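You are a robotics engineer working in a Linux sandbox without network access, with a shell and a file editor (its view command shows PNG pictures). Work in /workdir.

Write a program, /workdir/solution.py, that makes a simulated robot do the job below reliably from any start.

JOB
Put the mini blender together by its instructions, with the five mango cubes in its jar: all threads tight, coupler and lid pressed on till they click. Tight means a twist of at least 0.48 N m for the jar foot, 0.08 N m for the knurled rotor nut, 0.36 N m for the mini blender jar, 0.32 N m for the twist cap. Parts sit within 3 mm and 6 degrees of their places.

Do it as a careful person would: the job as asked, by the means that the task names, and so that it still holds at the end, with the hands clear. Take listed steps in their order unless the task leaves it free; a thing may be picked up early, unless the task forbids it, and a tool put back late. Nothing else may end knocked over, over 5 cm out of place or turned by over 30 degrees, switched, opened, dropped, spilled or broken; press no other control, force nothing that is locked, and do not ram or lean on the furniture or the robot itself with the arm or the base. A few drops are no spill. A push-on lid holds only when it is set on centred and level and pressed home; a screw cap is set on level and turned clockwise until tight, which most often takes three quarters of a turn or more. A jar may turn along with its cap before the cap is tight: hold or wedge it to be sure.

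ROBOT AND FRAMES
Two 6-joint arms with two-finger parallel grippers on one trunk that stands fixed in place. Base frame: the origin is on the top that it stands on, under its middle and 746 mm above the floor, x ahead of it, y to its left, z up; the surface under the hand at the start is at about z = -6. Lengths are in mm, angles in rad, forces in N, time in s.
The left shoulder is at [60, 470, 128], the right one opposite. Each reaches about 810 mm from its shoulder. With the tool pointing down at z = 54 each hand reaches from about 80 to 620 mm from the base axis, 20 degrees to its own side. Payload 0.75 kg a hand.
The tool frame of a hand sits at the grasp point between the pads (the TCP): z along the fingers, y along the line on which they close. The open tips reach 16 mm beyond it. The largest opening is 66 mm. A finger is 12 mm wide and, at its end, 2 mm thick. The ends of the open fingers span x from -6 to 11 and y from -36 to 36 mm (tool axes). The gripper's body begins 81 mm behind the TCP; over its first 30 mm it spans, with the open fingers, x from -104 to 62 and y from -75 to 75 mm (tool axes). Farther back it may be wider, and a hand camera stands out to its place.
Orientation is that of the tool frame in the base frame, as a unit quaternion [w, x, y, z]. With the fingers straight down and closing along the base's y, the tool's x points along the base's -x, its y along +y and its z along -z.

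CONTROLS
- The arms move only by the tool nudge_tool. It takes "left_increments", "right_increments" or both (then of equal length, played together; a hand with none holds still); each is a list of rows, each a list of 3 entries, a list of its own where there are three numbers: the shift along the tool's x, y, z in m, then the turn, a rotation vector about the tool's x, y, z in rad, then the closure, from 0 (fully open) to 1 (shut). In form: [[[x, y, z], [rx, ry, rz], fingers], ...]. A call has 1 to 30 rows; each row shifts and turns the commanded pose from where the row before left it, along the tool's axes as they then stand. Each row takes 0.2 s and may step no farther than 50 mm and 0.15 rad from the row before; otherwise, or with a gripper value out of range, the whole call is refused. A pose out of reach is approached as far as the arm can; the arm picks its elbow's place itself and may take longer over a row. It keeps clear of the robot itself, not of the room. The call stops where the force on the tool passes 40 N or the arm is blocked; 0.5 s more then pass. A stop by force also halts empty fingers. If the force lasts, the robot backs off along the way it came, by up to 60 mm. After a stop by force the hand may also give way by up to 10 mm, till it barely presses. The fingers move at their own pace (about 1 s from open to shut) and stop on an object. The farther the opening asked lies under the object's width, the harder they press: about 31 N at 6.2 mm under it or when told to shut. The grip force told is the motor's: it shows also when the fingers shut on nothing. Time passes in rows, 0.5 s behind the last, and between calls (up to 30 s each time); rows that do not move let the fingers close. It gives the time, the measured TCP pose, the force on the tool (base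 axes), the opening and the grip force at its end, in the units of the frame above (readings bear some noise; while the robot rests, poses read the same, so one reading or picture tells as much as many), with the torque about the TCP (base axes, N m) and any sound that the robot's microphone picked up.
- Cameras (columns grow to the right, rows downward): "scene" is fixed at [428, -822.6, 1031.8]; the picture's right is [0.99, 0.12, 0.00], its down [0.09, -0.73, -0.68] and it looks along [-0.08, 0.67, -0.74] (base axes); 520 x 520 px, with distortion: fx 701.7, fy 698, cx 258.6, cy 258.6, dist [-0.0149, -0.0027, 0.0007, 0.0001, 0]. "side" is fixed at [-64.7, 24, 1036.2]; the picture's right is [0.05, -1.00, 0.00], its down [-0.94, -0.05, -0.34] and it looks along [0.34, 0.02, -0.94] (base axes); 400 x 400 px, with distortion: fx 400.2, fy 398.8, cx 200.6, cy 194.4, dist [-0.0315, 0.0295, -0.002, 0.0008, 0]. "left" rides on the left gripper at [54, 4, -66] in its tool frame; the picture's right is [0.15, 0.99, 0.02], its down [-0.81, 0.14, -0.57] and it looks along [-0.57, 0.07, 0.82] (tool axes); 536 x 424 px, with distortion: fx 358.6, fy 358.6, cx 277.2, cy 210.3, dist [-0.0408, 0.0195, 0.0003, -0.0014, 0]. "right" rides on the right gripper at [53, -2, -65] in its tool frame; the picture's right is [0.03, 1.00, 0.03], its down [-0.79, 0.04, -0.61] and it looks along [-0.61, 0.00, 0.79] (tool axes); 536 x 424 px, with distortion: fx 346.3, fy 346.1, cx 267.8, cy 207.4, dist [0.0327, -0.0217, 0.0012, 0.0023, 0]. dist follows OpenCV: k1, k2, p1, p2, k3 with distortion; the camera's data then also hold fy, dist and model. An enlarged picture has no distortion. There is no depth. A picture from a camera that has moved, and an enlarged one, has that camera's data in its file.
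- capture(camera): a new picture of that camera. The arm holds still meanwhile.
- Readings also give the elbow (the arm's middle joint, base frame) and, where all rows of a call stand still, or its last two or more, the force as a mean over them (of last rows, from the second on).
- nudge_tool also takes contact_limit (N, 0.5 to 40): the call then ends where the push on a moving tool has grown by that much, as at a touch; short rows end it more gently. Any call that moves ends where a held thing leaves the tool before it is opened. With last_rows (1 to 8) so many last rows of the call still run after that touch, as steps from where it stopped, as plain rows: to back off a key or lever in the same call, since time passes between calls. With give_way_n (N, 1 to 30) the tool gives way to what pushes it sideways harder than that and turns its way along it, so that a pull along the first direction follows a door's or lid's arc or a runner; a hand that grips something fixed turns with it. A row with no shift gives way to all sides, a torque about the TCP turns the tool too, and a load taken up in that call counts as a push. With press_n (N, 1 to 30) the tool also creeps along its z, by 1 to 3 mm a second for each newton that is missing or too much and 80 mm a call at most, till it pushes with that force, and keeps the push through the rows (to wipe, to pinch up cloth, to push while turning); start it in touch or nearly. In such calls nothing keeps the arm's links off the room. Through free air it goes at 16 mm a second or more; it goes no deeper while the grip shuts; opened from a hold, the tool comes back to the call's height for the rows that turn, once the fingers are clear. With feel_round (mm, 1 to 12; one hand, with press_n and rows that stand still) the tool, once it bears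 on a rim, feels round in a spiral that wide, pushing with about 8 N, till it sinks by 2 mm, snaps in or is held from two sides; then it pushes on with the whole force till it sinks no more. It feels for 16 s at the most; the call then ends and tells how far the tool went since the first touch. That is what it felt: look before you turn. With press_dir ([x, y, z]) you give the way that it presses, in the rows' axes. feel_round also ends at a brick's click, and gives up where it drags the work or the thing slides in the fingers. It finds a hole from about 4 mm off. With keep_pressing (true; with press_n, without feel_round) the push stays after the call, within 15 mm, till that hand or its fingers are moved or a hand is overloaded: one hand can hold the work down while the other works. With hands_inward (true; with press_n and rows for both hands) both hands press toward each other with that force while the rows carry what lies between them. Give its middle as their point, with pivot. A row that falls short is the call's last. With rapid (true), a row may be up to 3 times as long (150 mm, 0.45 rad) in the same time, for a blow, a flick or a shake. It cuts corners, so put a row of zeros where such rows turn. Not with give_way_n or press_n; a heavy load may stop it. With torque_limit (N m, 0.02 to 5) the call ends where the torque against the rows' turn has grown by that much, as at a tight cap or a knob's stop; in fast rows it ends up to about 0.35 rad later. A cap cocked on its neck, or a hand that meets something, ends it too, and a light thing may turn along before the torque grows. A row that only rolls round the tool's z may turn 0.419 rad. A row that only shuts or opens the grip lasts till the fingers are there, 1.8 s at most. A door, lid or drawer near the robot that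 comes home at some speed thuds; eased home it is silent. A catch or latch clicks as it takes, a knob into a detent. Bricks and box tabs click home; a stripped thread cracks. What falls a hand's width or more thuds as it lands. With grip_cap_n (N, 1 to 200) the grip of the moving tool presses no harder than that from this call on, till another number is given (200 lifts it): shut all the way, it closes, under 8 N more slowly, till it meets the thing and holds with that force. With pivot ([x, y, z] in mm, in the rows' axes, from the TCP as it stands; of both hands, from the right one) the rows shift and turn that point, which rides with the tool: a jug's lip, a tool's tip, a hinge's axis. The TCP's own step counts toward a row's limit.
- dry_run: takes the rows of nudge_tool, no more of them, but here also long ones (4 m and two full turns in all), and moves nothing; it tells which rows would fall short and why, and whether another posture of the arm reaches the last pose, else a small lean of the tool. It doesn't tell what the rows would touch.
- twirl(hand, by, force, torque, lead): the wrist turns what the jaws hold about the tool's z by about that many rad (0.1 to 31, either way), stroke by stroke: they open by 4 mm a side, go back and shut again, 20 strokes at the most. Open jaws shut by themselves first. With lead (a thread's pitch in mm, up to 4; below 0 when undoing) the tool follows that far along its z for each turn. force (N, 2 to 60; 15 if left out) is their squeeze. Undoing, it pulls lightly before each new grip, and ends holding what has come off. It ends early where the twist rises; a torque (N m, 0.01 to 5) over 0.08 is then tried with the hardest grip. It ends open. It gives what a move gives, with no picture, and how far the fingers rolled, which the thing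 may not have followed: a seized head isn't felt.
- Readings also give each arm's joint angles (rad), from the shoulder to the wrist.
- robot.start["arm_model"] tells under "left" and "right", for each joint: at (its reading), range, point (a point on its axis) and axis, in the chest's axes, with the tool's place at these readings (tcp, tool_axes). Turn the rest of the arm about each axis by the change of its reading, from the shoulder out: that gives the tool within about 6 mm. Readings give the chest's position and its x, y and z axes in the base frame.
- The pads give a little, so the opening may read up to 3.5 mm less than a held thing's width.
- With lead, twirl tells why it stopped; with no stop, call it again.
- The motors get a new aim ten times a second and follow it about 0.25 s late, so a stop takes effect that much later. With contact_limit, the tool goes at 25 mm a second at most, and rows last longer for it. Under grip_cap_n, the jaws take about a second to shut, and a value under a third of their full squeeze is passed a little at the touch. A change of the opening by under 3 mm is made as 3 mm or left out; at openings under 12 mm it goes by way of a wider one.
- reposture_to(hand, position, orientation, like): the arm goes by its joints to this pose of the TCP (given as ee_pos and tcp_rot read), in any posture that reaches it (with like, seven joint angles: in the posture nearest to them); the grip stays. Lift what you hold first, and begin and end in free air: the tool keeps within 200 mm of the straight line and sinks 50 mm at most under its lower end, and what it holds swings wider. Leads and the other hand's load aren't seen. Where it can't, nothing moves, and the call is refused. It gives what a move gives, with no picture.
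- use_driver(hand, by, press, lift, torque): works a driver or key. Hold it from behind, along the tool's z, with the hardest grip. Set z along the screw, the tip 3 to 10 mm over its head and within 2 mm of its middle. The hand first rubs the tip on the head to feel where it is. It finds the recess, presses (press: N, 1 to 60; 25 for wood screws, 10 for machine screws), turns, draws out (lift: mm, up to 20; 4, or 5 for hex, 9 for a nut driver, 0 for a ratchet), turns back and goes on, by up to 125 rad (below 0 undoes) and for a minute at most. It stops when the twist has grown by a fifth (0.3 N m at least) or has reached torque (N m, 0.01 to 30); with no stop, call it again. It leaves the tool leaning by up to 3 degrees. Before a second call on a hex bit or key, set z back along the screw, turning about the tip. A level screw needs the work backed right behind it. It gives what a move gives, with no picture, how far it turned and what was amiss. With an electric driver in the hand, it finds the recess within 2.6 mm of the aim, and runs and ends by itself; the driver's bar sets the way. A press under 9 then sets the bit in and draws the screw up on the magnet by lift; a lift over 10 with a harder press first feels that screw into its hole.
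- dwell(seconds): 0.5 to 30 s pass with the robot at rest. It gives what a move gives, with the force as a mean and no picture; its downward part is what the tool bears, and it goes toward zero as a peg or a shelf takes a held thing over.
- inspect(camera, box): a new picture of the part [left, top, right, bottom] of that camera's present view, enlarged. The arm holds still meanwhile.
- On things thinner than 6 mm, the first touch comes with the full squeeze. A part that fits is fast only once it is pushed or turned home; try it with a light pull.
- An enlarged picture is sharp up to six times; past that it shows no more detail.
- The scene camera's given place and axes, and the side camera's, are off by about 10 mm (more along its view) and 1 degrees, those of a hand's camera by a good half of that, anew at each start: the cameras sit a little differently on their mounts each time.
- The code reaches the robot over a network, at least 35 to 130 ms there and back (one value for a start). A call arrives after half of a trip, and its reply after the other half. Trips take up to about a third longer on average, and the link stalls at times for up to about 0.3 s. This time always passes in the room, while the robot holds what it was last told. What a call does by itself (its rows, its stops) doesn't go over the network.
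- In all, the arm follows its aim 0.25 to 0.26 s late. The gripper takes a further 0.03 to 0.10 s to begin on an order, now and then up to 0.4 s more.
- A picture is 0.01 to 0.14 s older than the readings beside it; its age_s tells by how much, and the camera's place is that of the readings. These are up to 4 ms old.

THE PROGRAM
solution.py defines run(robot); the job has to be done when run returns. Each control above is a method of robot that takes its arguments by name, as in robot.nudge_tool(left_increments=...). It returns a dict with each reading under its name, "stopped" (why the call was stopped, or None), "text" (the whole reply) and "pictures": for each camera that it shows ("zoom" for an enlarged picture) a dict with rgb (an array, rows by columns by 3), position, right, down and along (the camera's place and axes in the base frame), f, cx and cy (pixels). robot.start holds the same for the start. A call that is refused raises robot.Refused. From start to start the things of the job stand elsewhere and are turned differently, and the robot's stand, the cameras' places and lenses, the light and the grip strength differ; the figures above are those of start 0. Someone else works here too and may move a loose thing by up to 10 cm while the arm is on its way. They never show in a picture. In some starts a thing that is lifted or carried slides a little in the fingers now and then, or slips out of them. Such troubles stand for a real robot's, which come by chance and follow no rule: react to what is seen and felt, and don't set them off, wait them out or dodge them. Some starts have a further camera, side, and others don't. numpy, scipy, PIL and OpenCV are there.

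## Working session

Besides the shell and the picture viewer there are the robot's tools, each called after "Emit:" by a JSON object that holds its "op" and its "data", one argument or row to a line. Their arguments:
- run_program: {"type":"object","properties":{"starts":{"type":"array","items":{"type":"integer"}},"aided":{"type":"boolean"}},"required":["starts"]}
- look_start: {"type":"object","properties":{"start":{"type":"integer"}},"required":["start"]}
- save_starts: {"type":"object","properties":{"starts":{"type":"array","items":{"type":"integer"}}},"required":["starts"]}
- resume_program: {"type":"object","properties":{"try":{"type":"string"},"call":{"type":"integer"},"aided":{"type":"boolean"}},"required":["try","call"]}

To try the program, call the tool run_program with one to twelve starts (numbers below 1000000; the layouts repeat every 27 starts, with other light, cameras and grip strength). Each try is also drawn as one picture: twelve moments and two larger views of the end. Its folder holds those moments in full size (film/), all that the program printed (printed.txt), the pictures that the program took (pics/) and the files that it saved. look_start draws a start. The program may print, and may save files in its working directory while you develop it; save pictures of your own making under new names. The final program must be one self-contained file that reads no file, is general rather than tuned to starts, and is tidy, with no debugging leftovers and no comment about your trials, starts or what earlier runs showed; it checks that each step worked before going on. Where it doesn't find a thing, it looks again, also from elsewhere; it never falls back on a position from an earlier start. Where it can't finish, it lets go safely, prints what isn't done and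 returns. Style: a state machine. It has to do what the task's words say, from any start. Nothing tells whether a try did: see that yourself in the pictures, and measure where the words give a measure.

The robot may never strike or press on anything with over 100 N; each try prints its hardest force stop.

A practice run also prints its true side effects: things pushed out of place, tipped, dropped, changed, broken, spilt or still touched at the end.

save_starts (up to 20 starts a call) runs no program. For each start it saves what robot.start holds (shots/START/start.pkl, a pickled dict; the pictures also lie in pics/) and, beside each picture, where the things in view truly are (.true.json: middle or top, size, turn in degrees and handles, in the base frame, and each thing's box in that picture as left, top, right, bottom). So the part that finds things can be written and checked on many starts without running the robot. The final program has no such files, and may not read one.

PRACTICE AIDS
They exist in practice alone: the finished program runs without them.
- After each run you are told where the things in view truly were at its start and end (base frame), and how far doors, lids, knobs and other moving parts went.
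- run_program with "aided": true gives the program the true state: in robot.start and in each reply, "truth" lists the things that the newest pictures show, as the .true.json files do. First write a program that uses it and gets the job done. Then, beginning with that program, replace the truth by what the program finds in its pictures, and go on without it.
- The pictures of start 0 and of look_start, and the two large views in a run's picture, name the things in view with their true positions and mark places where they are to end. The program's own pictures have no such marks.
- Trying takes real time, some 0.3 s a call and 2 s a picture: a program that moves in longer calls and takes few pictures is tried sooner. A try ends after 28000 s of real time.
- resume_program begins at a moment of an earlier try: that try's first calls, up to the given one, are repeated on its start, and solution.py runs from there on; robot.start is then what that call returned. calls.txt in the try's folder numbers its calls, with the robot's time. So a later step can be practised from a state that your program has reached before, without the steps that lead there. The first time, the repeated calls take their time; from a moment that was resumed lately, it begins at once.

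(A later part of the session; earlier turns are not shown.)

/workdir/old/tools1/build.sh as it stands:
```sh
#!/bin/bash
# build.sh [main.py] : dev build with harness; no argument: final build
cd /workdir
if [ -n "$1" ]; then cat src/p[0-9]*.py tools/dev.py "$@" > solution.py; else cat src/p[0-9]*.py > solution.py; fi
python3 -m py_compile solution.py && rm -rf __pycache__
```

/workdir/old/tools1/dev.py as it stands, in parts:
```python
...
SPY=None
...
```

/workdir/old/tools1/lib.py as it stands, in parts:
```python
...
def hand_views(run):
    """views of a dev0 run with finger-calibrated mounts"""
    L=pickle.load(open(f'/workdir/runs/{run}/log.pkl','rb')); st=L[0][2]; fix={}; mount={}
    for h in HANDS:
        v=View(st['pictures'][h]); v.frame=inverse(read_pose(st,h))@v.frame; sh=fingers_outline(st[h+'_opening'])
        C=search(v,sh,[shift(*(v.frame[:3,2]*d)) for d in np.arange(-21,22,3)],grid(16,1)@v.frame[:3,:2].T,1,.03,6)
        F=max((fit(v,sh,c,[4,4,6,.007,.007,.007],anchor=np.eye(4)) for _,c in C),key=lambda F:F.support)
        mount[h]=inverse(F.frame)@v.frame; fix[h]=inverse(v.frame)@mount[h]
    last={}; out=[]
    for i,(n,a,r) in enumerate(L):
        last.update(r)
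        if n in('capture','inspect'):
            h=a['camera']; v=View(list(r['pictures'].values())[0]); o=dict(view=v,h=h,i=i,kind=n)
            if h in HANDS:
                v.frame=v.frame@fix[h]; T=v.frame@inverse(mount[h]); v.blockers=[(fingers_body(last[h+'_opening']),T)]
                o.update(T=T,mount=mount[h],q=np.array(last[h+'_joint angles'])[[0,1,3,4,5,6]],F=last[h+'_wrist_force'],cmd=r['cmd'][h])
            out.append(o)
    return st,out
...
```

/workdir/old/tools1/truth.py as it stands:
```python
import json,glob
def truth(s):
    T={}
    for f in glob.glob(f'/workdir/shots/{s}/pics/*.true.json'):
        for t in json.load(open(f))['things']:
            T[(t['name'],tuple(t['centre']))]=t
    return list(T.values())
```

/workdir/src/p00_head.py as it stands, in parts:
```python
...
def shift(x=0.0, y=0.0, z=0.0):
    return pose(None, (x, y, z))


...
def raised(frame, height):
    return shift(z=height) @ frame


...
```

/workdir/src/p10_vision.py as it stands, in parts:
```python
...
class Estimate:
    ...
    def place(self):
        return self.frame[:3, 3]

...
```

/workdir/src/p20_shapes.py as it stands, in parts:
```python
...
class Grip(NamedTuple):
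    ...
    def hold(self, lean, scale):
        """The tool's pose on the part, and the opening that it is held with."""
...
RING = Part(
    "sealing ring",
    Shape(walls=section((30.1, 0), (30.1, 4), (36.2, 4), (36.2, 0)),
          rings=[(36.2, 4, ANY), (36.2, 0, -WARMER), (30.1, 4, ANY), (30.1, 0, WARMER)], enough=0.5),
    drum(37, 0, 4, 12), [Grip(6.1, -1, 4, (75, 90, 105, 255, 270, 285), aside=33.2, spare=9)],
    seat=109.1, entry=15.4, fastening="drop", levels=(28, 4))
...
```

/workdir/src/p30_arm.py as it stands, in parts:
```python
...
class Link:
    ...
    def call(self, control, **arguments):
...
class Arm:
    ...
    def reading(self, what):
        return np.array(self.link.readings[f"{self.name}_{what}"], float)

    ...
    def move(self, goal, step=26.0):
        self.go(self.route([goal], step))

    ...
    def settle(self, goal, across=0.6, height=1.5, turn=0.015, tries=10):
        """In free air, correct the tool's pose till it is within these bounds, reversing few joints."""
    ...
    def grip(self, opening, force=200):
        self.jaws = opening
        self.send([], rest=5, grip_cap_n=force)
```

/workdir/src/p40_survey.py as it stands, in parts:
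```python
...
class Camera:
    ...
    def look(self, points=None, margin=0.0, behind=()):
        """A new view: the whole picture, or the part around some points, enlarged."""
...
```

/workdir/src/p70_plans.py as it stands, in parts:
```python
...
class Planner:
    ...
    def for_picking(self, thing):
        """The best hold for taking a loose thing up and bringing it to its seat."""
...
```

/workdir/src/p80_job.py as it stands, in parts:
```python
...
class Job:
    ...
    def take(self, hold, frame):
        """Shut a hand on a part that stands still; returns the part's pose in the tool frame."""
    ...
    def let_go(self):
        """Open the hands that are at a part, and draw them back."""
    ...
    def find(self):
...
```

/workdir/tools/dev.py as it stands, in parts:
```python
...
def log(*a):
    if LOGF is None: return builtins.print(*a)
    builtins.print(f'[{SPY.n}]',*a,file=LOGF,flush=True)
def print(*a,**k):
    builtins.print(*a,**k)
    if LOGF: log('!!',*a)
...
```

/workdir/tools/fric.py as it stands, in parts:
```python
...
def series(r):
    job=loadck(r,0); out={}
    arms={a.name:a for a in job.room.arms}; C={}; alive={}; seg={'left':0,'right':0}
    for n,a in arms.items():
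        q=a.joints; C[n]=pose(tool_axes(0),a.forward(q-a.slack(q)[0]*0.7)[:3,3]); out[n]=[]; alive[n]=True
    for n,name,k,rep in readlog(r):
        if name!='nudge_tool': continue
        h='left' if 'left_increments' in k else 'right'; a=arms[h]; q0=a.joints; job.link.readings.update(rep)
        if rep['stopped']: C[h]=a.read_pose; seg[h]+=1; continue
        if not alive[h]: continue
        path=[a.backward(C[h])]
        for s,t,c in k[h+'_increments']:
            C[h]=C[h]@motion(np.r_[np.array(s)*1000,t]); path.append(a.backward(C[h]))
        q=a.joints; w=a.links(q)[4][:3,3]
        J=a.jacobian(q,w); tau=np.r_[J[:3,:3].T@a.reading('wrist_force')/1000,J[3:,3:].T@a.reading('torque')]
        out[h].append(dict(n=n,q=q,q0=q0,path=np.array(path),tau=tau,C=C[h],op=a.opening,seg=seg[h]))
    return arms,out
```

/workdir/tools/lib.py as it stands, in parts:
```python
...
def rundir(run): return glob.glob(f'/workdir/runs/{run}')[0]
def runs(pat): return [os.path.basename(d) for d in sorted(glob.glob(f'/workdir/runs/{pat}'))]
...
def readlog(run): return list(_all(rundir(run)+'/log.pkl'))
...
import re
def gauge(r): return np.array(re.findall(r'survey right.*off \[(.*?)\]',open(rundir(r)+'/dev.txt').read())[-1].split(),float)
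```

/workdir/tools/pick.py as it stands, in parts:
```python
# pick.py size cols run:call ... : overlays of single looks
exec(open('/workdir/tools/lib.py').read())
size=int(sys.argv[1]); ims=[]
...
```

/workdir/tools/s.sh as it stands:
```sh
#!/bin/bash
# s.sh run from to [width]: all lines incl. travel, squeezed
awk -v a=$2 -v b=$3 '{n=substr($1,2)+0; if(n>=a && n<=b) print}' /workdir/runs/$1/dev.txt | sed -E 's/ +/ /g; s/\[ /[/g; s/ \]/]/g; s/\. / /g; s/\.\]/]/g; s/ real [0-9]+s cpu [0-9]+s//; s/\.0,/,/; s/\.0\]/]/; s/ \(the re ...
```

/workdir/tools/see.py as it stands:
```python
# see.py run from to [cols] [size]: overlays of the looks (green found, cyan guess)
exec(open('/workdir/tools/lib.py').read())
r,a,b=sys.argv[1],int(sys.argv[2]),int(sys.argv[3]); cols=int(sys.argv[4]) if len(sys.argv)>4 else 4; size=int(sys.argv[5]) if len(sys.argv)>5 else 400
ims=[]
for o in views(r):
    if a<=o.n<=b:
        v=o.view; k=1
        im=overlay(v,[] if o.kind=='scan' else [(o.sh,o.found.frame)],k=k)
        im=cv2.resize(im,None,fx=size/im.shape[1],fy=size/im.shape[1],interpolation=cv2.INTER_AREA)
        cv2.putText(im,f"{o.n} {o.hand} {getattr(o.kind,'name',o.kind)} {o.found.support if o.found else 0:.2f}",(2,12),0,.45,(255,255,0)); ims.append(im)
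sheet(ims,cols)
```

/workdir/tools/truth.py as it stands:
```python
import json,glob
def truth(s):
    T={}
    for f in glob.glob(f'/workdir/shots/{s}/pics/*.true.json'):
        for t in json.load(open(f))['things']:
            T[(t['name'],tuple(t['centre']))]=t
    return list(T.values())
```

```bash
cd /workdir && tools/s.sh 054_start48 606 660 260; python3 tools/see.py 054_start48 576 586 4 380
```

```text
[606] take sealing ring at [389 144.2 -2.1] off [-1 -0.8 0.9] 0.81
[611] gripped 5.0 6.0 [-0.5 0.4 -1.3] [0.3 0.6 -1.1]
[612] == sealing ring:place sim 1128s
[612] travel left [381.83 54.85 142.48] level 0 spare 4 gap -2 44
[618] measure sealing ring rel [-1.3 -0.2 32.7] tilt [0.2 -0] | moved [-0.1 0.4 0.3] own [-0.3 0.2 0.3](0.85) [0.2 -0.1 -0.4](0.86) other [1.3 0.7 0.5](0.94) [1.1 0.7 0.6](0.85) TRUE [-1 0 32.3] yaw -47 tilt 0 base yaw 65 tilt 0 [410, 37]
[625] measure sealing ring rel [0.1 0.7 18.4] tilt [-0.2 -0] | moved [-0.1 0.2 0] own [-0.5 0.3 1](0.84) [0.2 -0 -0.4](0.85) other [2.6 2.1 -0.2](0.93) [1.4 0.9 0.4](0.84) TRUE [0 0 17.8] yaw -46 tilt 0 base yaw 65 tilt 0 [410, 37]
[625] == sealing ring:check sim 1144s
[631] unseen right sealing ring 0.4
[632] measure sealing ring rel [3.7 0.2 10.6] tilt [-5.6 1.8] | moved [3.8 -0.6 10.3] own [-0.1 0 0](0.72) [0.1 -0 -0.5](0.72) other -- [1.1 1 0.7](0.75) TRUE [3 0 6.3] yaw -43 tilt 9 base yaw 65 tilt 0 [410, 37]
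[632] !! sealing ring, check: it does not sit right
[632] == sealing ring:recover sim 1151s
[632] == sealing ring:review sim 1151s
[632] travel left [309.9 400 298] level 0 spare 4 gap 14 21
[633] face right [408.08 35.63 116.17] 350 [0.3 0] [0.2 0 0 0]
[633] travel right [282.71 -144.58 269.55] level 0 spare 60 gap 90 9
[635] seat at [408.1 36.5 -1.8] off [-1.9 -0.5 1] 0.77
[635] face left [408.11 36.54 109.37] 224.0 [0.05 -1] [0.1 0 0 0]
[635] travel left [415.94 88.14 243.33] level 0 spare 55 gap 85 13
[637] face left [411.78 34.32 117.82] 224.0 [0.05 1] [0.1 0 0 0]
[637] travel left [358.01 53.87 249.72] level 0 spare 47 gap 77 24
[639] located sealing ring at [411.4 35.6 117.8] off [-1.6 -1.4 6.3]
[639] == sealing ring:check sim 1174s
[642] unseen right sealing ring 0.48
[643] measure sealing ring rel [2.9 0.1 11.7] tilt [-7.5 -0.5] | moved [-0.3 0 0.6] own [0.2 -0 -0.4](0.80) [0.2 -0.1 -0.5](0.79) other -- [-0 0.9 0.6](0.76) TRUE [3 0 6.3] yaw -43 tilt 9 base yaw 65 tilt 0 [410, 37]
[643] !! sealing ring, check: it does not sit right
[643] == sealing ring:recover sim 1174s
[643] == sealing ring:review sim 1174s
[643] travel left [309.9 400 298] level 0 spare 47 gap 77 14
[644] face right [408.12 35.59 116.61] 320 [0.5 0] [0.1 0 0 0]
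[644] travel right [290.25 -135.1 232.92] level 0 spare 91 gap 121 3
[646] seat at [408.5 36.7 -1.3] off [-1.5 -0.3 1.4] 0.79
[646] face left [408.53 36.66 109.81] 224.0 [0.05 -1] [0.1 0 0 0]
[646] travel left [416.33 88.26 243.77] level 0 spare 55 gap 85 13
[648] face left [411.41 34.46 117.78] 224.0 [0.05 1] [0.1 0 0 0]
[648] travel left [357.65 54.04 249.67] level 0 spare 35 gap 65 24
[650] located sealing ring at [411 35.8 117.6] off [-2 -1.2 6.1]
[650] == sealing ring:check sim 1197s
[654] measure sealing ring rel [3.4 -0 10.8] tilt [-8.9 -0.2] | moved [0.2 -0 -0.3] own [-0.2 0 0.4](0.76) [0.3 -0.1 -0.8](0.78) other [0.9 0.8 0.1](0.83) [0.8 0.8 0.3](0.82) TRUE [3 0 6.3] yaw -43 tilt 9 base yaw 65 tilt 0 [410, 37]
[654] !! sealing ring, check: it does not sit right
[654] == sealing ring:recover sim 1197s
[654] == sealing ring:review sim 1197s
[654] travel left [309.9 400 298] level 0 spare 35 gap 65 14
[655] face right [407.8 35.79 116.51] 280 [0.8 0] [-0 0 0 0]
[655] travel right [301.81 -119.75 177.44] level 0 spare 61 gap 91 6
[657] seat at [409.1 36.7 -1.4] off [-0.9 -0.3 1.3] 0.74
[657] face left [409.13 36.68 109.71] 224.0 [0.05 -1] [0.1 0 0 0]
[657] travel left [416.88 88.29 243.67] level 0 spare 68 gap 98 13
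[659] face left [411.6 34.7 117.85] 224.0 [0.05 1] [0.1 0 0 0]
[659] travel left [357.83 54.24 249.74] level 0 spare 52 gap 82 24
```

View /tmp/m.png

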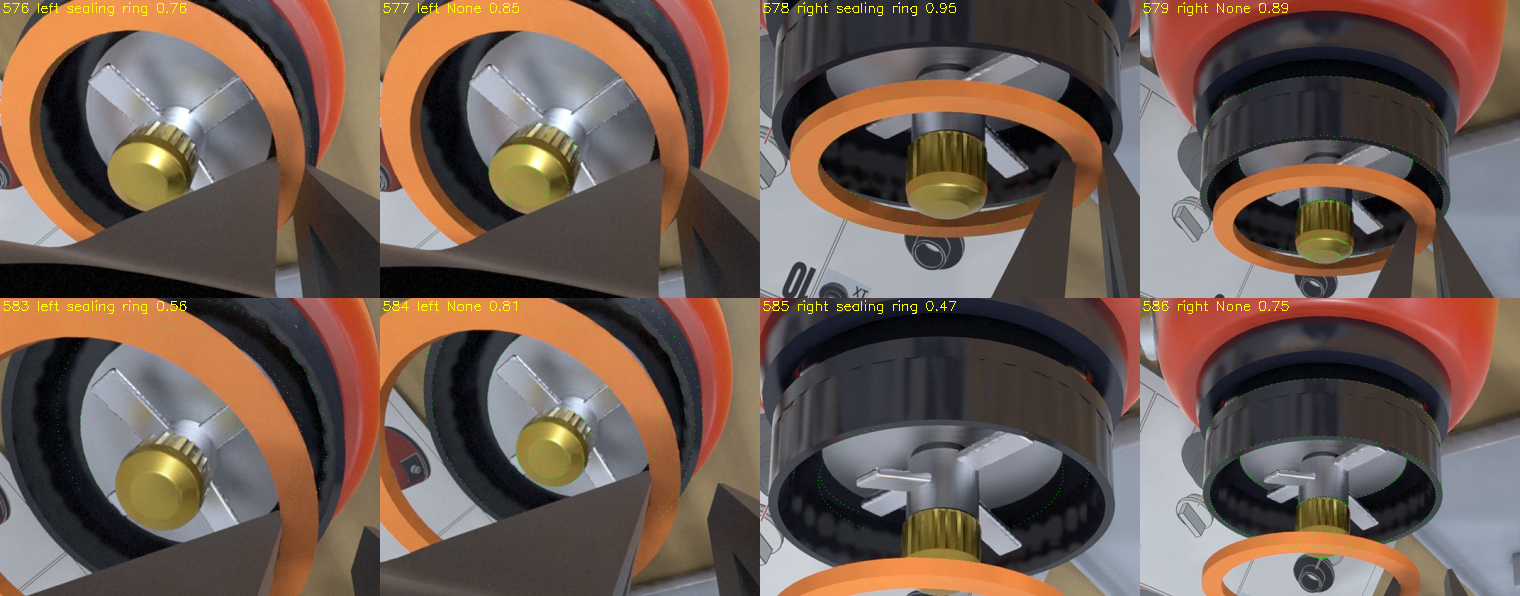

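```bash
cd /workdir && cat > /tmp/a.py <<'E'
exec(open('/workdir/tools/lib.py').read())
for r in runs('05[234]*'):
    L=open(rundir(r)+'/dev.txt').read().split('\n'); log_=readlog(r); D={l[0]:l for l in log_}
    for i,l in enumerate(L):
        if '== sealing ring:check' in l and 'measure' in L[i-1]:
            n=int(l[1:l.index(']')])
            g=[x for x in L[:i] if 'gripped' in x][-1].split()
            k=[m for m in range(n+1,n+4) if 'grip_cap_n' in D[m][2]][0]
            h='left' if 'left_increments' in D[k][2] else 'right'
            m=[x for x in L[i:] if 'measure' in x][0]
            print(r,h,g[2:4],'open/force',D[k-1][3][h+'_opening'],D[k-1][3][h+'_grip_force'],'->',D[k][3][h+'_opening'],D[k][3].get('heard'),D[k+1][3].get('heard'),L[i-1].split('TRUE')[1].split('yaw')[0],m.split('TRUE')[1].split('base')[0], re.findall(r'\((0\.\d+)\)',m))
E
python3 /tmp/a.py
```

```text
052_start1 left ['5.8', '6.0'] open/force 5.8 27.8 -> 15.6 None None  [ 1.   1.  20.9]   [ 1.   0.  -0.1] yaw 69 tilt 0  ['0.77', '0.95', '0.80', '0.81']
052_start11 left ['5.7', '5.9'] open/force 5.6 32.7 -> 15.5 None None  [ 0.   0.  21.4]   [-1.   1.   0.4] yaw -120 tilt 0  ['0.72', '0.91', '0.65', '0.80']
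052_start17 left ['5.8', '6.0'] open/force 5.8 33.5 -> 14.6 None None  [ 0.   1.  17.8]   [ 0.   1.  -0.2] yaw 86 tilt 0  ['0.68', '0.90', '0.58', '0.81']
052_start2 left ['5.3', '5.9'] open/force 5.3 32.4 -> 15.1 None None  [-1.   0.  21.2]   [-1.   1.  -0.3] yaw -116 tilt 0  ['0.70', '0.87', '0.76', '0.80']
052_start23 left ['5.8', '6.2'] open/force 5.8 32.5 -> 15.6 None None  [-1.   0.  21.2]   [-1.   0.   0.2] yaw -120 tilt 0  ['0.78', '0.91', '0.76']
052_start30 left ['5.6', '6.1'] open/force 5.6 33.2 -> 15.7 None None  [ 1.  0. 22.]   [ 0.  0. -0.] yaw 71 tilt 0  ['0.63', '0.90', '0.76', '0.81']
052_start37 left ['5.7', '5.9'] open/force 5.7 33.5 -> 15.6 None None  [-1.   0.  18.5]   [-1.   1.   0.5] yaw 73 tilt 0  ['0.73', '0.89', '0.83', '0.81']
052_start46 left ['5.4', '6.0'] open/force 5.4 23.3 -> 15.1 None None  [ 0.   0.  21.1]   [0.  0.  0.1] yaw 63 tilt 0  ['0.71', '0.86', '0.85', '0.78']
052_start5 left ['5.9', '6.2'] open/force 5.9 25.7 -> 15.7 None None  [ 1.  -1.  22.1]   [0.  0.  0.6] yaw 93 tilt 0  ['0.71', '0.90', '0.90', '0.77']
052_start51 left ['5.4', '6.2'] open/force 5.4 25.8 -> 15.6 None None  [ 1.   0.  22.7]   [0.  0.  0.2] yaw -120 tilt 0  ['0.76', '0.84', '0.85', '0.79']
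052_start53 left ['5.6', '6.0'] open/force 5.6 27.6 -> 15.5 None None  [ 0.   0.  18.4]   [0.  0.  0.4] yaw -98 tilt 0  ['0.70', '0.89', '0.79', '0.81']
052_start8 left ['5.7', '6.1'] open/force 5.7 31.2 -> 14.9 None None  [ 0.   0.  19.5]   [ 0.   0.  -0.5] yaw -99 tilt 0  ['0.68', '0.86', '0.78', '0.77']
053_start12 left ['5.9', '6.3'] open/force 5.9 32.5 -> 16.0 None None  [-3.  -1.  19.3]   [-1.   0.  -0.2] yaw -146 tilt 0  ['0.72', '0.87', '0.80', '0.79']
053_start13 left ['5.4', '5.9'] open/force 5.4 32.9 -> 15.4 None None  [ 0.   0.  21.2]   [ 0.   1.  -0.3] yaw -131 tilt 0  ['0.68', '0.94', '0.93', '0.82']
053_start14 left ['5.5', '6.3'] open/force 5.5 24.2 -> 15.6 None None  [ 0.   1.  21.2]   [0.  1.  0.2] yaw -110 tilt 0  ['0.66', '0.92', '0.80', '0.80']
053_start16 left ['5.7', '6.2'] open/force 5.7 32.9 -> 15.6 None None  [ 0.  -1.  20.2]   [-1.   0.   0.2] yaw 73 tilt 0  ['0.68', '0.84', '0.73', '0.76']
053_start18 left ['5.3', '5.9'] open/force 5.3 32.8 -> 15.3 None None  [ 1.   0.  20.7]   [ 0.   0.  -0.3] yaw -109 tilt 0  ['0.77', '0.86', '0.84', '0.82']
053_start20 left ['5.8', '6.2'] open/force 5.8 31.8 -> 15.9 None None  [ 0.   0.  20.8]   [-1.   0.   1.8] yaw 73 tilt 0  ['0.57', '0.84', '0.82', '0.78']
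053_start22 left ['5.7', '6.2'] open/force 5.7 32.5 -> 15.6 None None  [ 0.   0.  21.3]   [-1.   0.  -0.2] yaw -97 tilt 0  ['0.62', '0.90', '0.83', '0.85']
053_start25 left ['6.0', '6.2'] open/force 6.0 33.8 -> 14.8 None None  [ 0.   0.  21.1]   [-1.   1.   0.1] yaw -119 tilt 0  ['0.74', '0.87', '0.86', '0.77']
053_start27 left ['6.0', '6.3'] open/force 6.0 24.4 -> 15.1 None None  [-1.   0.  23.4]   [-1.   0.   0.4] yaw -109 tilt 0  ['0.67', '0.92', '0.82', '0.81']
053_start33 left ['5.6', '5.9'] open/force 5.6 33.0 -> 14.6 None None  [ 0.   1.  18.2]   [0.  1.  0.2] yaw 94 tilt 0  ['0.74', '0.90', '0.91', '0.80']
053_start36 left ['5.6', '6.1'] open/force 5.6 32.5 -> 15.7 None None  [ 0.   0.  20.3]   [-1.   0.   0.3] yaw -160 tilt 0  ['0.68', '0.87', '0.80', '0.80']
053_start61 left ['5.9', '6.2'] open/force 5.9 26.2 -> 15.8 None None  [ 0.   0.  21.7]   [-1.   1.  -0.3] yaw -155 tilt 0  ['0.72', '0.88', '0.79', '0.77']
054_start42 left ['5.6', '6.3'] open/force 5.6 29.3 -> 15.7 None None  [ 0.   0.  24.2]   [0.  0.  0.2] yaw -111 tilt 0  ['0.77', '0.91', '0.98', '0.90']
054_start48 left ['5.0', '6.0'] open/force 5.0 33.2 -> 15.0 None None  [ 0.   0.  20.8]   [ 3.  -1.  43.8] yaw -113 tilt 0  ['0.56', '0.81', '0.75']
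054_start48 left ['5.0', '6.0'] open/force 5.0 32.7 -> 15.0 None None  [ 0.   0.  17.8]   [3.  0.  6.3] yaw -43 tilt 9  ['0.72', '0.72', '0.75']
054_start50 left ['5.7', '6.1'] open/force 5.7 32.8 -> 15.6 None None  [ 0.   0.  20.3]   [-1.   0.   0.3] yaw -124 tilt 0  ['0.74', '0.91', '0.88', '0.87']
054_start54 left ['6.0', '6.3'] open/force 6.0 29.1 -> 15.0 None None  [-1.  -1.  22.3]   [-1.  -1.   0.3] yaw -103 tilt 0  ['0.82', '0.91', '0.87', '0.89']
054_start55 left ['5.4', '6.0'] open/force 5.4 33.3 -> 15.4 None None  [ 0.  -1.  21.2]   [ 0.  -1.   0.2] yaw 65 tilt 0  ['0.92', '0.93', '0.81', '0.82']
054_start57 left ['5.5', '6.1'] open/force 5.5 32.5 -> 15.6 None None  [ 0.   1.  21.4]   [-1.   1.  -0.1] yaw 92 tilt 0  ['0.82', '0.88', '0.96', '0.89']
054_start58 left ['5.1', '6.0'] open/force 5.1 33.8 -> 15.2 None None  [ 1.   0.  19.6]   [0.  0.  0.1] yaw -102 tilt 0  ['0.88', '0.86', '0.89']
054_start60 left ['5.6', '5.9'] open/force 5.6 33.2 -> 14.6 None None  [ 0.   0.  19.3]   [ 1.  -1.   0.3] yaw -104 tilt 0  ['0.73', '0.88', '0.93', '0.90']
054_start64 left ['5.7', '5.9'] open/force 5.7 32.7 -> 14.7 None None  [ 0.  -1.  19.7]   [ 0.  -1.   0.7] yaw 79 tilt 0  ['0.76', '0.87', '0.86', '0.88']
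054_start73 left ['5.1', '6.0'] open/force 5.1 29.0 -> 15.4 None None  [ 0.   1.  21.1]   [-1.   1.   0.1] yaw 69 tilt 0  ['0.92', '0.90', '0.94', '0.90']
054_start78 left ['5.3', '6.2'] open/force 5.3 33.0 -> 15.2 None None  [-1.   0.  22.6]   [ 0.  -1.   0.1] yaw -131 tilt 0  ['0.83', '0.88', '0.87', '0.81']
054_start80 left ['5.7', '6.0'] open/force 5.7 33.1 -> 15.5 None None  [-1.   0.  21.2]   [0.  0.  0.2] yaw 86 tilt 0  ['0.79', '0.89', '0.95', '0.87']
```

```bash
cd /workdir && cat tools/build.sh; grep "==" runs/054_start48/dev.txt | head -4; ls exp | tail -20; cat > exp/cling.py <<'E'
def FIX(job):
    job.to_do=[RING]
    def trial():
        for force in (200,10,200,10,5,16,10,200):
            job.find()
            job.hold=job.planner.for_picking(job.thing)
            job.hold.grip=job.hold.grip._replace(force=force)
            job.in_hand=job.take(job.hold,job.thing.frame)
            arm=job.arm; T=arm.frame
            arm.move(raised(T,12),8)
            job.link.call('dwell',seconds=12)
            o=arm.opening,arm.reading('grip_force')
            job.room.cameras[arm].look(); t=SPY.truth['sealing ring']; log('held',force,o,t['centre'],t['size'],t['tilt'])
            arm.move(raised(T,2),4)
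            job.let_go()
            job.room.cameras[arm].look(); t=SPY.truth['sealing ring']; log('AFTER',force,t['centre'],t['size'],t['tilt'])
            if t['centre'][2]>job.thing.place[2]+15:
                arm.move(raised(T,-6),3); arm.move(raised(T,25),6)
                job.room.cameras[arm].look(); t=SPY.truth['sealing ring']; log('AFTER2',force,t['centre'],t['size'],t['tilt'])
        raise Done
    try: trial()
    except Done: pass
    job.to_do=[]
    return 'finish'
JOB=None; STATE='x'
_FIX=FIX
def FIX(job):
    global JOB; JOB=job
    return _FIX(job)
E
```

```text
#!/bin/bash
# build.sh final | build.sh ["python lines appended to the dev build"]
cd /workdir
if [ "$1" = final ]; then cat src/p[0-9]*.py | grep -v '^ *#D ' > solution.py
else (cat src/p[0-9]*.py | sed 's/^\( *\)#D /\1/'; cat tools/dev.py; printf '%s\n' "$@") > solution.py; fi
python3 -m py_compile solution.py && rm -rf __pycache__
[0] == coupler:calibrate sim 0s real 0s cpu 0s
[37] == coupler:take_stock sim 94s real 105s cpu 12s
[67] == coupler:find sim 147s real 193s cpu 28s
[71] == coupler:pick sim 160s real 205s cpu 29s
e17.py
e18.py
e19.py
e2.py
e20.py
e21.py
e22.py
e23.py
e24.py
e25.py
e26.py
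e27.py
e28.py
e3.py
e4.py
e5.py
e6.py
e7.py
e8.py
e9.py
```

```bash
cd /workdir && tools/build.sh "RESUME=('054_start48',67)" "$(cat exp/cling.py)"
```

```text
(no output)
```

Emit:
{"op": "resume_program", "data": {
  "try": "054_start48",
  "call": 67,
  "aided": true
}}

```text
start 48: the program ran to its end; ended at 759 s after 277 calls; force stops 0; side effects: none; picture: runs/055_start48/film.png
truly, at the start (base frame, mm): mini blender base middle [412.0, 37.0, 45.0], turned 66.0 degrees; four-winged rotor middle [284.0, 425.0, 9.0], turned -120.0 degrees; sealing ring middle [450.0, 387.0, 28.0], turned 84.0 degrees; mango cube middle [291.0, 345.0, 11.0], turned -114.0 degrees; mango cube middle [350.0, -279.0, 19.0], turned -34.0 degrees; mango cube middle [323.0, -222.0, 19.0], turned 9.0 degrees; mango cube middle [303.0, -259.0, 19.0], turned -173.0 degrees; mango cube middle [190.0, -234.0, 7.0], turned 23.0 degrees; drive coupler middle [261.0, 252.0, 8.0], turned -166.0 degrees; jar foot middle [447.0, 269.0, 26.0], turned -29.0 degrees; knurled rotor nut middle [357.0, -234.0, 16.0], turned -7.0 degrees; mini blender jar middle [464.0, -137.0, 65.0], turned 99.0 degrees; mini blender lid middle [302.0, -134.0, 16.0], turned -126.0 degrees; twist cap middle [443.0, -275.0, 14.0], turned -7.0 degrees; blender parts tray middle [367.0, 336.0, 11.0], turned -96.0 degrees; blender jar tray middle [367.0, -191.0, 3.0], turned -89.0 degrees
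truly, at the end (base frame, mm): mini blender base middle [412.0, 37.0, 45.0], turned 66.0 degrees; four-winged rotor middle [284.0, 425.0, 9.0], turned -120.0 degrees; sealing ring middle [449.0, 387.0, 28.0], turned 90.0 degrees; mango cube middle [291.0, 345.0, 11.0], turned -114.0 degrees; mango cube middle [350.0, -279.0, 19.0], turned -34.0 degrees; mango cube middle [323.0, -222.0, 19.0], turned 9.0 degrees; mango cube middle [303.0, -259.0, 19.0], turned -173.0 degrees; mango cube middle [190.0, -234.0, 7.0], turned 23.0 degrees; drive coupler middle [261.0, 252.0, 8.0], turned -166.0 degrees; jar foot middle [447.0, 269.0, 26.0], turned -29.0 degrees; knurled rotor nut middle [357.0, -234.0, 16.0], turned -7.0 degrees; mini blender jar middle [464.0, -137.0, 65.0], turned 99.0 degrees; mini blender lid middle [302.0, -134.0, 16.0], turned -126.0 degrees; twist cap middle [443.0, -275.0, 14.0], turned -7.0 degrees; ripe mango bottle middle [280.0, -588.0, 68.0], turned -94.0 degrees; blender parts tray middle [367.0, 336.0, 11.0], turned -96.0 degrees
The blender is together.
```

```bash
cd /workdir && d=$(ls -d runs/055*); echo $d; grep -e held -e AFTER -e gripped -e '>>' -e '!!' $d/dev.txt
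```

```text
runs/055_start48
[81]   gripped 5.0 6.0 [0.7 0.4 0. ] [0.8 0.2 0.4]
[84] held 200 (5.0, array(33.)) [449.0, 386.0, 38.0] [72.0, 72.0, 4.0] 0
[89] AFTER 200 [450.0, 386.0, 28.0] [72.0, 72.0, 4.0] 0
[101]   gripped 5.6 6.0 [ 0.2 -0.1 -0.6] [ 1.  -0.2  1.2]
[104] held 10 (5.6, array(10.1)) [447.0, 387.0, 39.0] [72.0, 72.0, 4.0] 1
[109] AFTER 10 [449.0, 386.0, 28.0] [72.0, 72.0, 4.0] 0
[123]   gripped 5.0 6.0 [ 0.3 -0.  -0.3] [ 1.2 -0.3  1.5]
[126] held 200 (5.0, array(33.1)) [448.0, 386.0, 40.0] [72.0, 72.0, 4.0] 1
[131] AFTER 200 [449.0, 386.0, 28.0] [72.0, 72.0, 4.0] 0
[148]   gripped 5.6 6.0 [ 0.1 -0.2  0.8] [0.5 0.1 0.9]
[151] held 10 (5.5, array(12.2)) [448.0, 386.0, 40.0] [72.0, 72.0, 4.0] 0
[156] AFTER 10 [448.0, 386.0, 28.0] [72.0, 72.0, 4.0] 0
[171]   gripped 5.5 6.0 [-0.4 -0.1 -0.5] [-0.   1.1  0.6]
[174] held 5 (5.6, array(7.1)) [448.0, 384.0, 40.0] [72.0, 72.0, 4.0] 0
[179] AFTER 5 [443.0, 385.0, 28.0] [72.0, 72.0, 4.0] 0
[220]   gripped 5.8 6.0 [-1.3 -0.5  1.3] [-1.4 -0.3  2.3]
[223] held 16 (5.8, array(16.8)) [445.0, 385.0, 38.0] [72.0, 72.0, 4.0] 0
[228] AFTER 16 [446.0, 385.0, 28.0] [72.0, 72.0, 4.0] 0
[239]   gripped 5.9 6.0 [ 0.8 -0.4  1.6] [ 0.3 -0.8  2.4]
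[242] held 10 (6.0, array(10.8)) [446.0, 386.0, 39.0] [72.0, 72.0, 4.0] 1
[247] AFTER 10 [447.0, 386.0, 28.0] [72.0, 72.0, 4.0] 0
[334]   gripped 5.5 6.0 [-1.7 -0.3 -1.2] [-1.7 -0.8 -0.8]
[337] held 200 (5.4, array(33.1)) [450.0, 387.0, 41.0] [72.0, 72.0, 4.0] 5
[342] AFTER 200 [449.0, 387.0, 28.0] [72.0, 72.0, 4.0] 0
[344] !! The blender is together.
```

```bash
cd /workdir && cat > exp/cling.py <<'E'
def FIX(job):
    global JOB; JOB=job
    job.to_do=[RING]
    def T_(arm):
        job.room.cameras[arm].look(); t=SPY.truth['sealing ring']; return t['centre'],t['tilt'],t['yaw']
    for force in (200,200,10,10,200,200,10,10,200,10,200,10):
        job.finder.tried.clear()
        for t in job.room.loose: t.score=.2
        job.find()
        job.hold=job.planner.for_picking(job.thing)
        job.hold.grip=job.hold.grip._replace(force=force)
        job.in_hand=job.take(job.hold,job.thing.frame)
        arm=job.arm; T=arm.frame
        arm.move(raised(T,30),8)
        arm.move(shift(-60,-100,130)@T); arm.move(raised(T,30)); arm.move(raised(T,12),5); arm.settle(raised(T,12))
        o=arm.opening,arm.reading('grip_force'); a=T_(arm)
        arm.grip(job.hold.loose); b=T_(arm)
        job.let_go(); c=T_(arm)
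        log('held',force,o,a,b,c)
        if c[0][2]>job.thing.place[2]+15:
            arm.move(raised(T,-6),3); arm.move(raised(T,25),6); log('AFTER2',T_(arm))
    job.to_do=[]
    return 'finish'
STATE='x'
E
tools/build.sh "RESUME=('054_start48',67)" "$(cat exp/cling.py)"
```

```text
(no output)
```

Emit:
{"op": "resume_program", "data": {
  "try": "054_start48",
  "call": 67,
  "aided": true
}}

```text
start 48: the program ran to its end; ended at 686 s after 340 calls; force stops 0; side effects: none; picture: runs/056_start48/film.png
truly, at the start (base frame, mm): mini blender base middle [412.0, 37.0, 45.0], turned 66.0 degrees; four-winged rotor middle [284.0, 425.0, 9.0], turned -120.0 degrees; sealing ring middle [450.0, 387.0, 28.0], turned 84.0 degrees; mango cube middle [291.0, 345.0, 11.0], turned -114.0 degrees; mango cube middle [350.0, -279.0, 19.0], turned -34.0 degrees; mango cube middle [323.0, -222.0, 19.0], turned 9.0 degrees; mango cube middle [303.0, -259.0, 19.0], turned -173.0 degrees; mango cube middle [190.0, -234.0, 7.0], turned 23.0 degrees; drive coupler middle [261.0, 252.0, 8.0], turned -166.0 degrees; jar foot middle [447.0, 269.0, 26.0], turned -29.0 degrees; knurled rotor nut middle [357.0, -234.0, 16.0], turned -7.0 degrees; mini blender jar middle [464.0, -137.0, 65.0], turned 99.0 degrees; mini blender lid middle [302.0, -134.0, 16.0], turned -126.0 degrees; twist cap middle [443.0, -275.0, 14.0], turned -7.0 degrees; blender parts tray middle [367.0, 336.0, 11.0], turned -96.0 degrees; blender jar tray middle [367.0, -191.0, 3.0], turned -89.0 degrees
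truly, at the end (base frame, mm): mini blender base middle [412.0, 37.0, 45.0], turned 66.0 degrees; four-winged rotor middle [284.0, 425.0, 9.0], turned -120.0 degrees; sealing ring middle [453.0, 380.0, 28.0], turned 96.0 degrees; mango cube middle [290.0, 345.0, 11.0], turned -114.0 degrees; mango cube middle [350.0, -279.0, 19.0], turned -34.0 degrees; mango cube middle [323.0, -222.0, 19.0], turned 9.0 degrees; mango cube middle [303.0, -259.0, 19.0], turned -173.0 degrees; mango cube middle [190.0, -234.0, 7.0], turned 23.0 degrees; drive coupler middle [261.0, 252.0, 8.0], turned -166.0 degrees; jar foot middle [447.0, 269.0, 26.0], turned -29.0 degrees; knurled rotor nut middle [357.0, -234.0, 16.0], turned -7.0 degrees; mini blender jar middle [464.0, -137.0, 65.0], turned 99.0 degrees; mini blender lid middle [302.0, -134.0, 16.0], turned -126.0 degrees; twist cap middle [443.0, -275.0, 14.0], turned -7.0 degrees; ripe mango bottle middle [280.0, -588.0, 68.0], turned -94.0 degrees; blender parts tray middle [367.0, 336.0, 11.0], turned -96.0 degrees
The blender is together.
```

```bash
cd /workdir && d=$(ls -d runs/056*); echo $d; grep -e held -e AFTER -e '>>' -e '!!' $d/dev.txt; a=$(grep "== twist cap:place" runs/054_start55/dev.txt | head -1 | sed -E 's/\[([0-9]+)\].*/\1/'); tools/s.sh 054_start55 $a 2000 170 | grep -v -e face -e measure | head -70
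```

```text
runs/056_start48
[96] held 200 (5.0, array(33.3)) ([451.0, 385.0, 40.0], 1, 86.0) ([448.0, 388.0, 41.0], 0, 85.0) ([449.0, 390.0, 65.0], 1, 85.0)
[99] AFTER2 ([448.0, 387.0, 28.0], 0, 84.0)
[124] held 200 (5.0, array(33.2)) ([449.0, 387.0, 39.0], 0, 84.0) ([449.0, 387.0, 28.0], 0, 84.0) ([449.0, 387.0, 28.0], 0, 84.0)
[157] held 10 (5.6, array(10.5)) ([450.0, 387.0, 40.0], 0, 84.0) ([450.0, 387.0, 28.0], 0, 84.0) ([450.0, 387.0, 28.0], 0, 84.0)
[185] held 10 (5.6, array(10.3)) ([450.0, 386.0, 40.0], 0, 87.0) ([449.0, 384.0, 28.0], 0, 92.0) ([449.0, 384.0, 28.0], 0, 92.0)
[212] held 200 (5.5, array(33.4)) ([449.0, 384.0, 39.0], 0, 91.0) ([450.0, 384.0, 28.0], 0, 91.0) ([450.0, 384.0, 28.0], 0, 91.0)
[242] held 200 (5.5, array(33.)) ([452.0, 383.0, 40.0], 0, 91.0) ([452.0, 383.0, 28.0], 0, 91.0) ([452.0, 383.0, 28.0], 0, 91.0)
[270] held 10 (6.0, array(10.9)) ([450.0, 384.0, 39.0], 1, 91.0) ([451.0, 383.0, 28.0], 0, 91.0) ([451.0, 383.0, 28.0], 0, 91.0)
[298] held 10 (6.1, array(10.5)) ([451.0, 382.0, 40.0], 0, 92.0) ([451.0, 382.0, 28.0], 0, 92.0) ([451.0, 382.0, 28.0], 0, 92.0)
[323] held 200 (5.6, array(33.3)) ([452.0, 382.0, 39.0], 0, 93.0) ([453.0, 381.0, 28.0], 0, 93.0) ([453.0, 381.0, 28.0], 0, 93.0)
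[349] held 10 (6.2, array(8.5)) ([453.0, 381.0, 39.0], 0, 95.0) ([453.0, 381.0, 28.0], 0, 94.0) ([453.0, 381.0, 28.0], 0, 94.0)
[377] held 200 (5.8, array(33.3)) ([452.0, 381.0, 39.0], 0, 95.0) ([453.0, 380.0, 28.0], 0, 95.0) ([453.0, 380.0, 28.0], 0, 95.0)
[404] held 10 (6.0, array(18.1)) ([453.0, 380.0, 40.0], 0, 96.0) ([453.0, 380.0, 28.0], 0, 96.0) ([453.0, 380.0, 28.0], 0, 96.0)
[407] !! The blender is together.
[817] == twist cap:place sim 1442s
[817] travel right [316.47 91.41 301.43] level 360 spare 3 gap 15 29
[832] == twist cap:lower sim 1459s
[833] lower 8.0 reached 9.3 [-0.1 0.2] TRUE [1 0 8.9]
[834] lower 3.0 reached 1.2 [-0.5 -0.2] TRUE [0 0 1.4]
[835] lower -2.0 reached 1.1 [-0.4 -0.1] TRUE [0 0 1.4]
[839] == twist cap:screw sim 1466s
[840] travel left [354.24 131.22 282.97] level 0 spare 11 gap 41 30
[843] take lid at [316.7 89.1 227.7] off [-1.3 -0.9 1.7] 0.84
[851] gripped 52.1 52.2 [0.5 -0.3 -0.4] [0.2 0.2 -1.3]
[852] == twist cap:tighten sim 1498s
[872] not tight ... (0.43, 68), (0.45, 69), (0.43, 71), (0.37, 72), (0.44, 73), (0.36, 75)] 7.6 TRUE [0 0 0.4] yaw 24 tilt 0 base yaw 97 tilt 0 [318, 91] lid yaw 120
[872] == twist cap:regrip sim 1514s
[882] plan turn twist cap left lean 0.1 grip 7.6 merit 0.9500000000000001
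[882] travel right [230.2 -81.89 376.73] level 0 spare 4 gap 31 10
[883] travel left [317.26 87.12 297.66] level 360 spare 4 gap 20 21
[885] take twist cap at [316.8 89.7 250.2] off [-1.2 -1.3 3.4] 0.85
[895] gripped 7.3 7.5 [1 1.1 2.6] [1.1 0.9 2.5]
[895] == twist cap:screw sim 1550s
[896] travel right [215.27 87.77 285] level 400 spare -21 gap -25 20
[896] !! twist cap, screw: there is no clear way
[896] == twist cap:recover sim 1551s
[899] == twist cap:review sim 1557s
[899] travel left [309.8 400 298] level 360 spare 4 gap 17 21
[900] travel right [243.34 -59.16 341.45] level 0 spare 82 gap 112 3
[902] seat at [318.6 86.7 -0.3] off [0.6 -4.3 4.4] 0.73
[902] travel left [325.59 126.54 355.1] level 0 spare 40 gap 70 12
[904] travel left [277.39 101.06 353.69] level 0 spare 38 gap 68 24
[906] located twist cap at [316.9 90.1 249.6] off [-1.1 -0.9 2.8]
[906] == twist cap:regrip sim 1576s
[910] plan turn twist cap left lean 0.0 grip 7.6 merit 1.1
[910] travel left [317.47 90.03 295.08] level 0 spare 4 gap 20 32
[913] take twist cap at [316.4 89.9 248.9] off [-1.6 -1.1 2.1] 0.89
[919] gripped 7.3 7.5 [-0.6 0.4 -0.6] [-0.4 0.2 -0.6]
[919] == twist cap:screw sim 1595s
[920] travel right [213.6 80.71 283.4] level 400 spare -12 gap -48 18
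[921] !! twist cap, screw: stopped in row 27 (right hand): the force on the tool passed its limit at 40 N
[921] == twist cap:recover sim 1602s
[926] == twist cap:review sim 1611s
[926] travel left [309.8 400 298] level 0 spare 2 gap 9 23
[928] travel right [222.22 -90.6 410.61] level 0 spare 4 gap 29 13
[930] seat at [310.4 97.2 -1.9] off [1.4 -4.8 2.9] 0.7
[930] travel left [317.46 137.01 353.51] level 0 spare 40 gap 70 12
[932] travel left [268.51 112.37 353.27] level 0 spare 42 gap 72 24
[934] located twist cap at [308 101.3 249.2] off [-1 -0.7 2.4]
[934] == twist cap:regrip sim 1640s
[938] plan turn twist cap left lean 0.0 grip 7.6 merit 1.1
[938] travel left [308.65 101.13 294.55] level 0 spare 4 gap 20 3
[940] take twist cap at [308.1 100.8 248.1] off [-0.9 -1.2 1.4] 0.8
[945] gripped 7.3 7.5 [0.4 -0.3 0.8] [0.9 0.3 0.5]
[945] == twist cap:screw sim 1653s
[946] travel right [204.75 91.82 283.14] level 400 spare -22 gap -40 19
[946] !! twist cap, screw: there is no clear way
[946] == twist cap:recover sim 1654s
[949] == twist cap:review sim 1659s
[949] travel left [309.8 400 298] level 360 spare 4 gap 18 20
[950] travel right [223.52 -70.92 374.88] level 0 spare 73 gap 103 4
[952] seat at [309.9 97.5 -2.2] off [0.9 -4.5 2.6] 0.7
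[952] travel left [316.99 137.31 353.25] level 0 spare 40 gap 70 12
[954] travel left [268.41 112.11 353.44] level 0 spare 42 gap 72 24
[956] located twist cap at [308 101 249.4] off [-1 -1 2.7]
[956] == twist cap:regrip sim 1678s
[960] plan turn twist cap left lean 0.0 grip 7.6 merit 1.1
[960] travel left [308.56 100.93 295] level 0 spare 4 gap 20 3
[962] take twist cap at [308 100.9 248.6] off [-1 -1.1 1.8] 0.79
[970] gripped 7.3 7.5 [-0.1 0.1 1.2] [0.1 0.1 1.3]
[970] == twist cap:screw sim 1694s
[971] travel right [204.72 91.63 283.44] level 400 spare -23 gap -42 19
[971] !! twist cap, screw: there is no clear way
[971] == twist cap:recover sim 1695s
```

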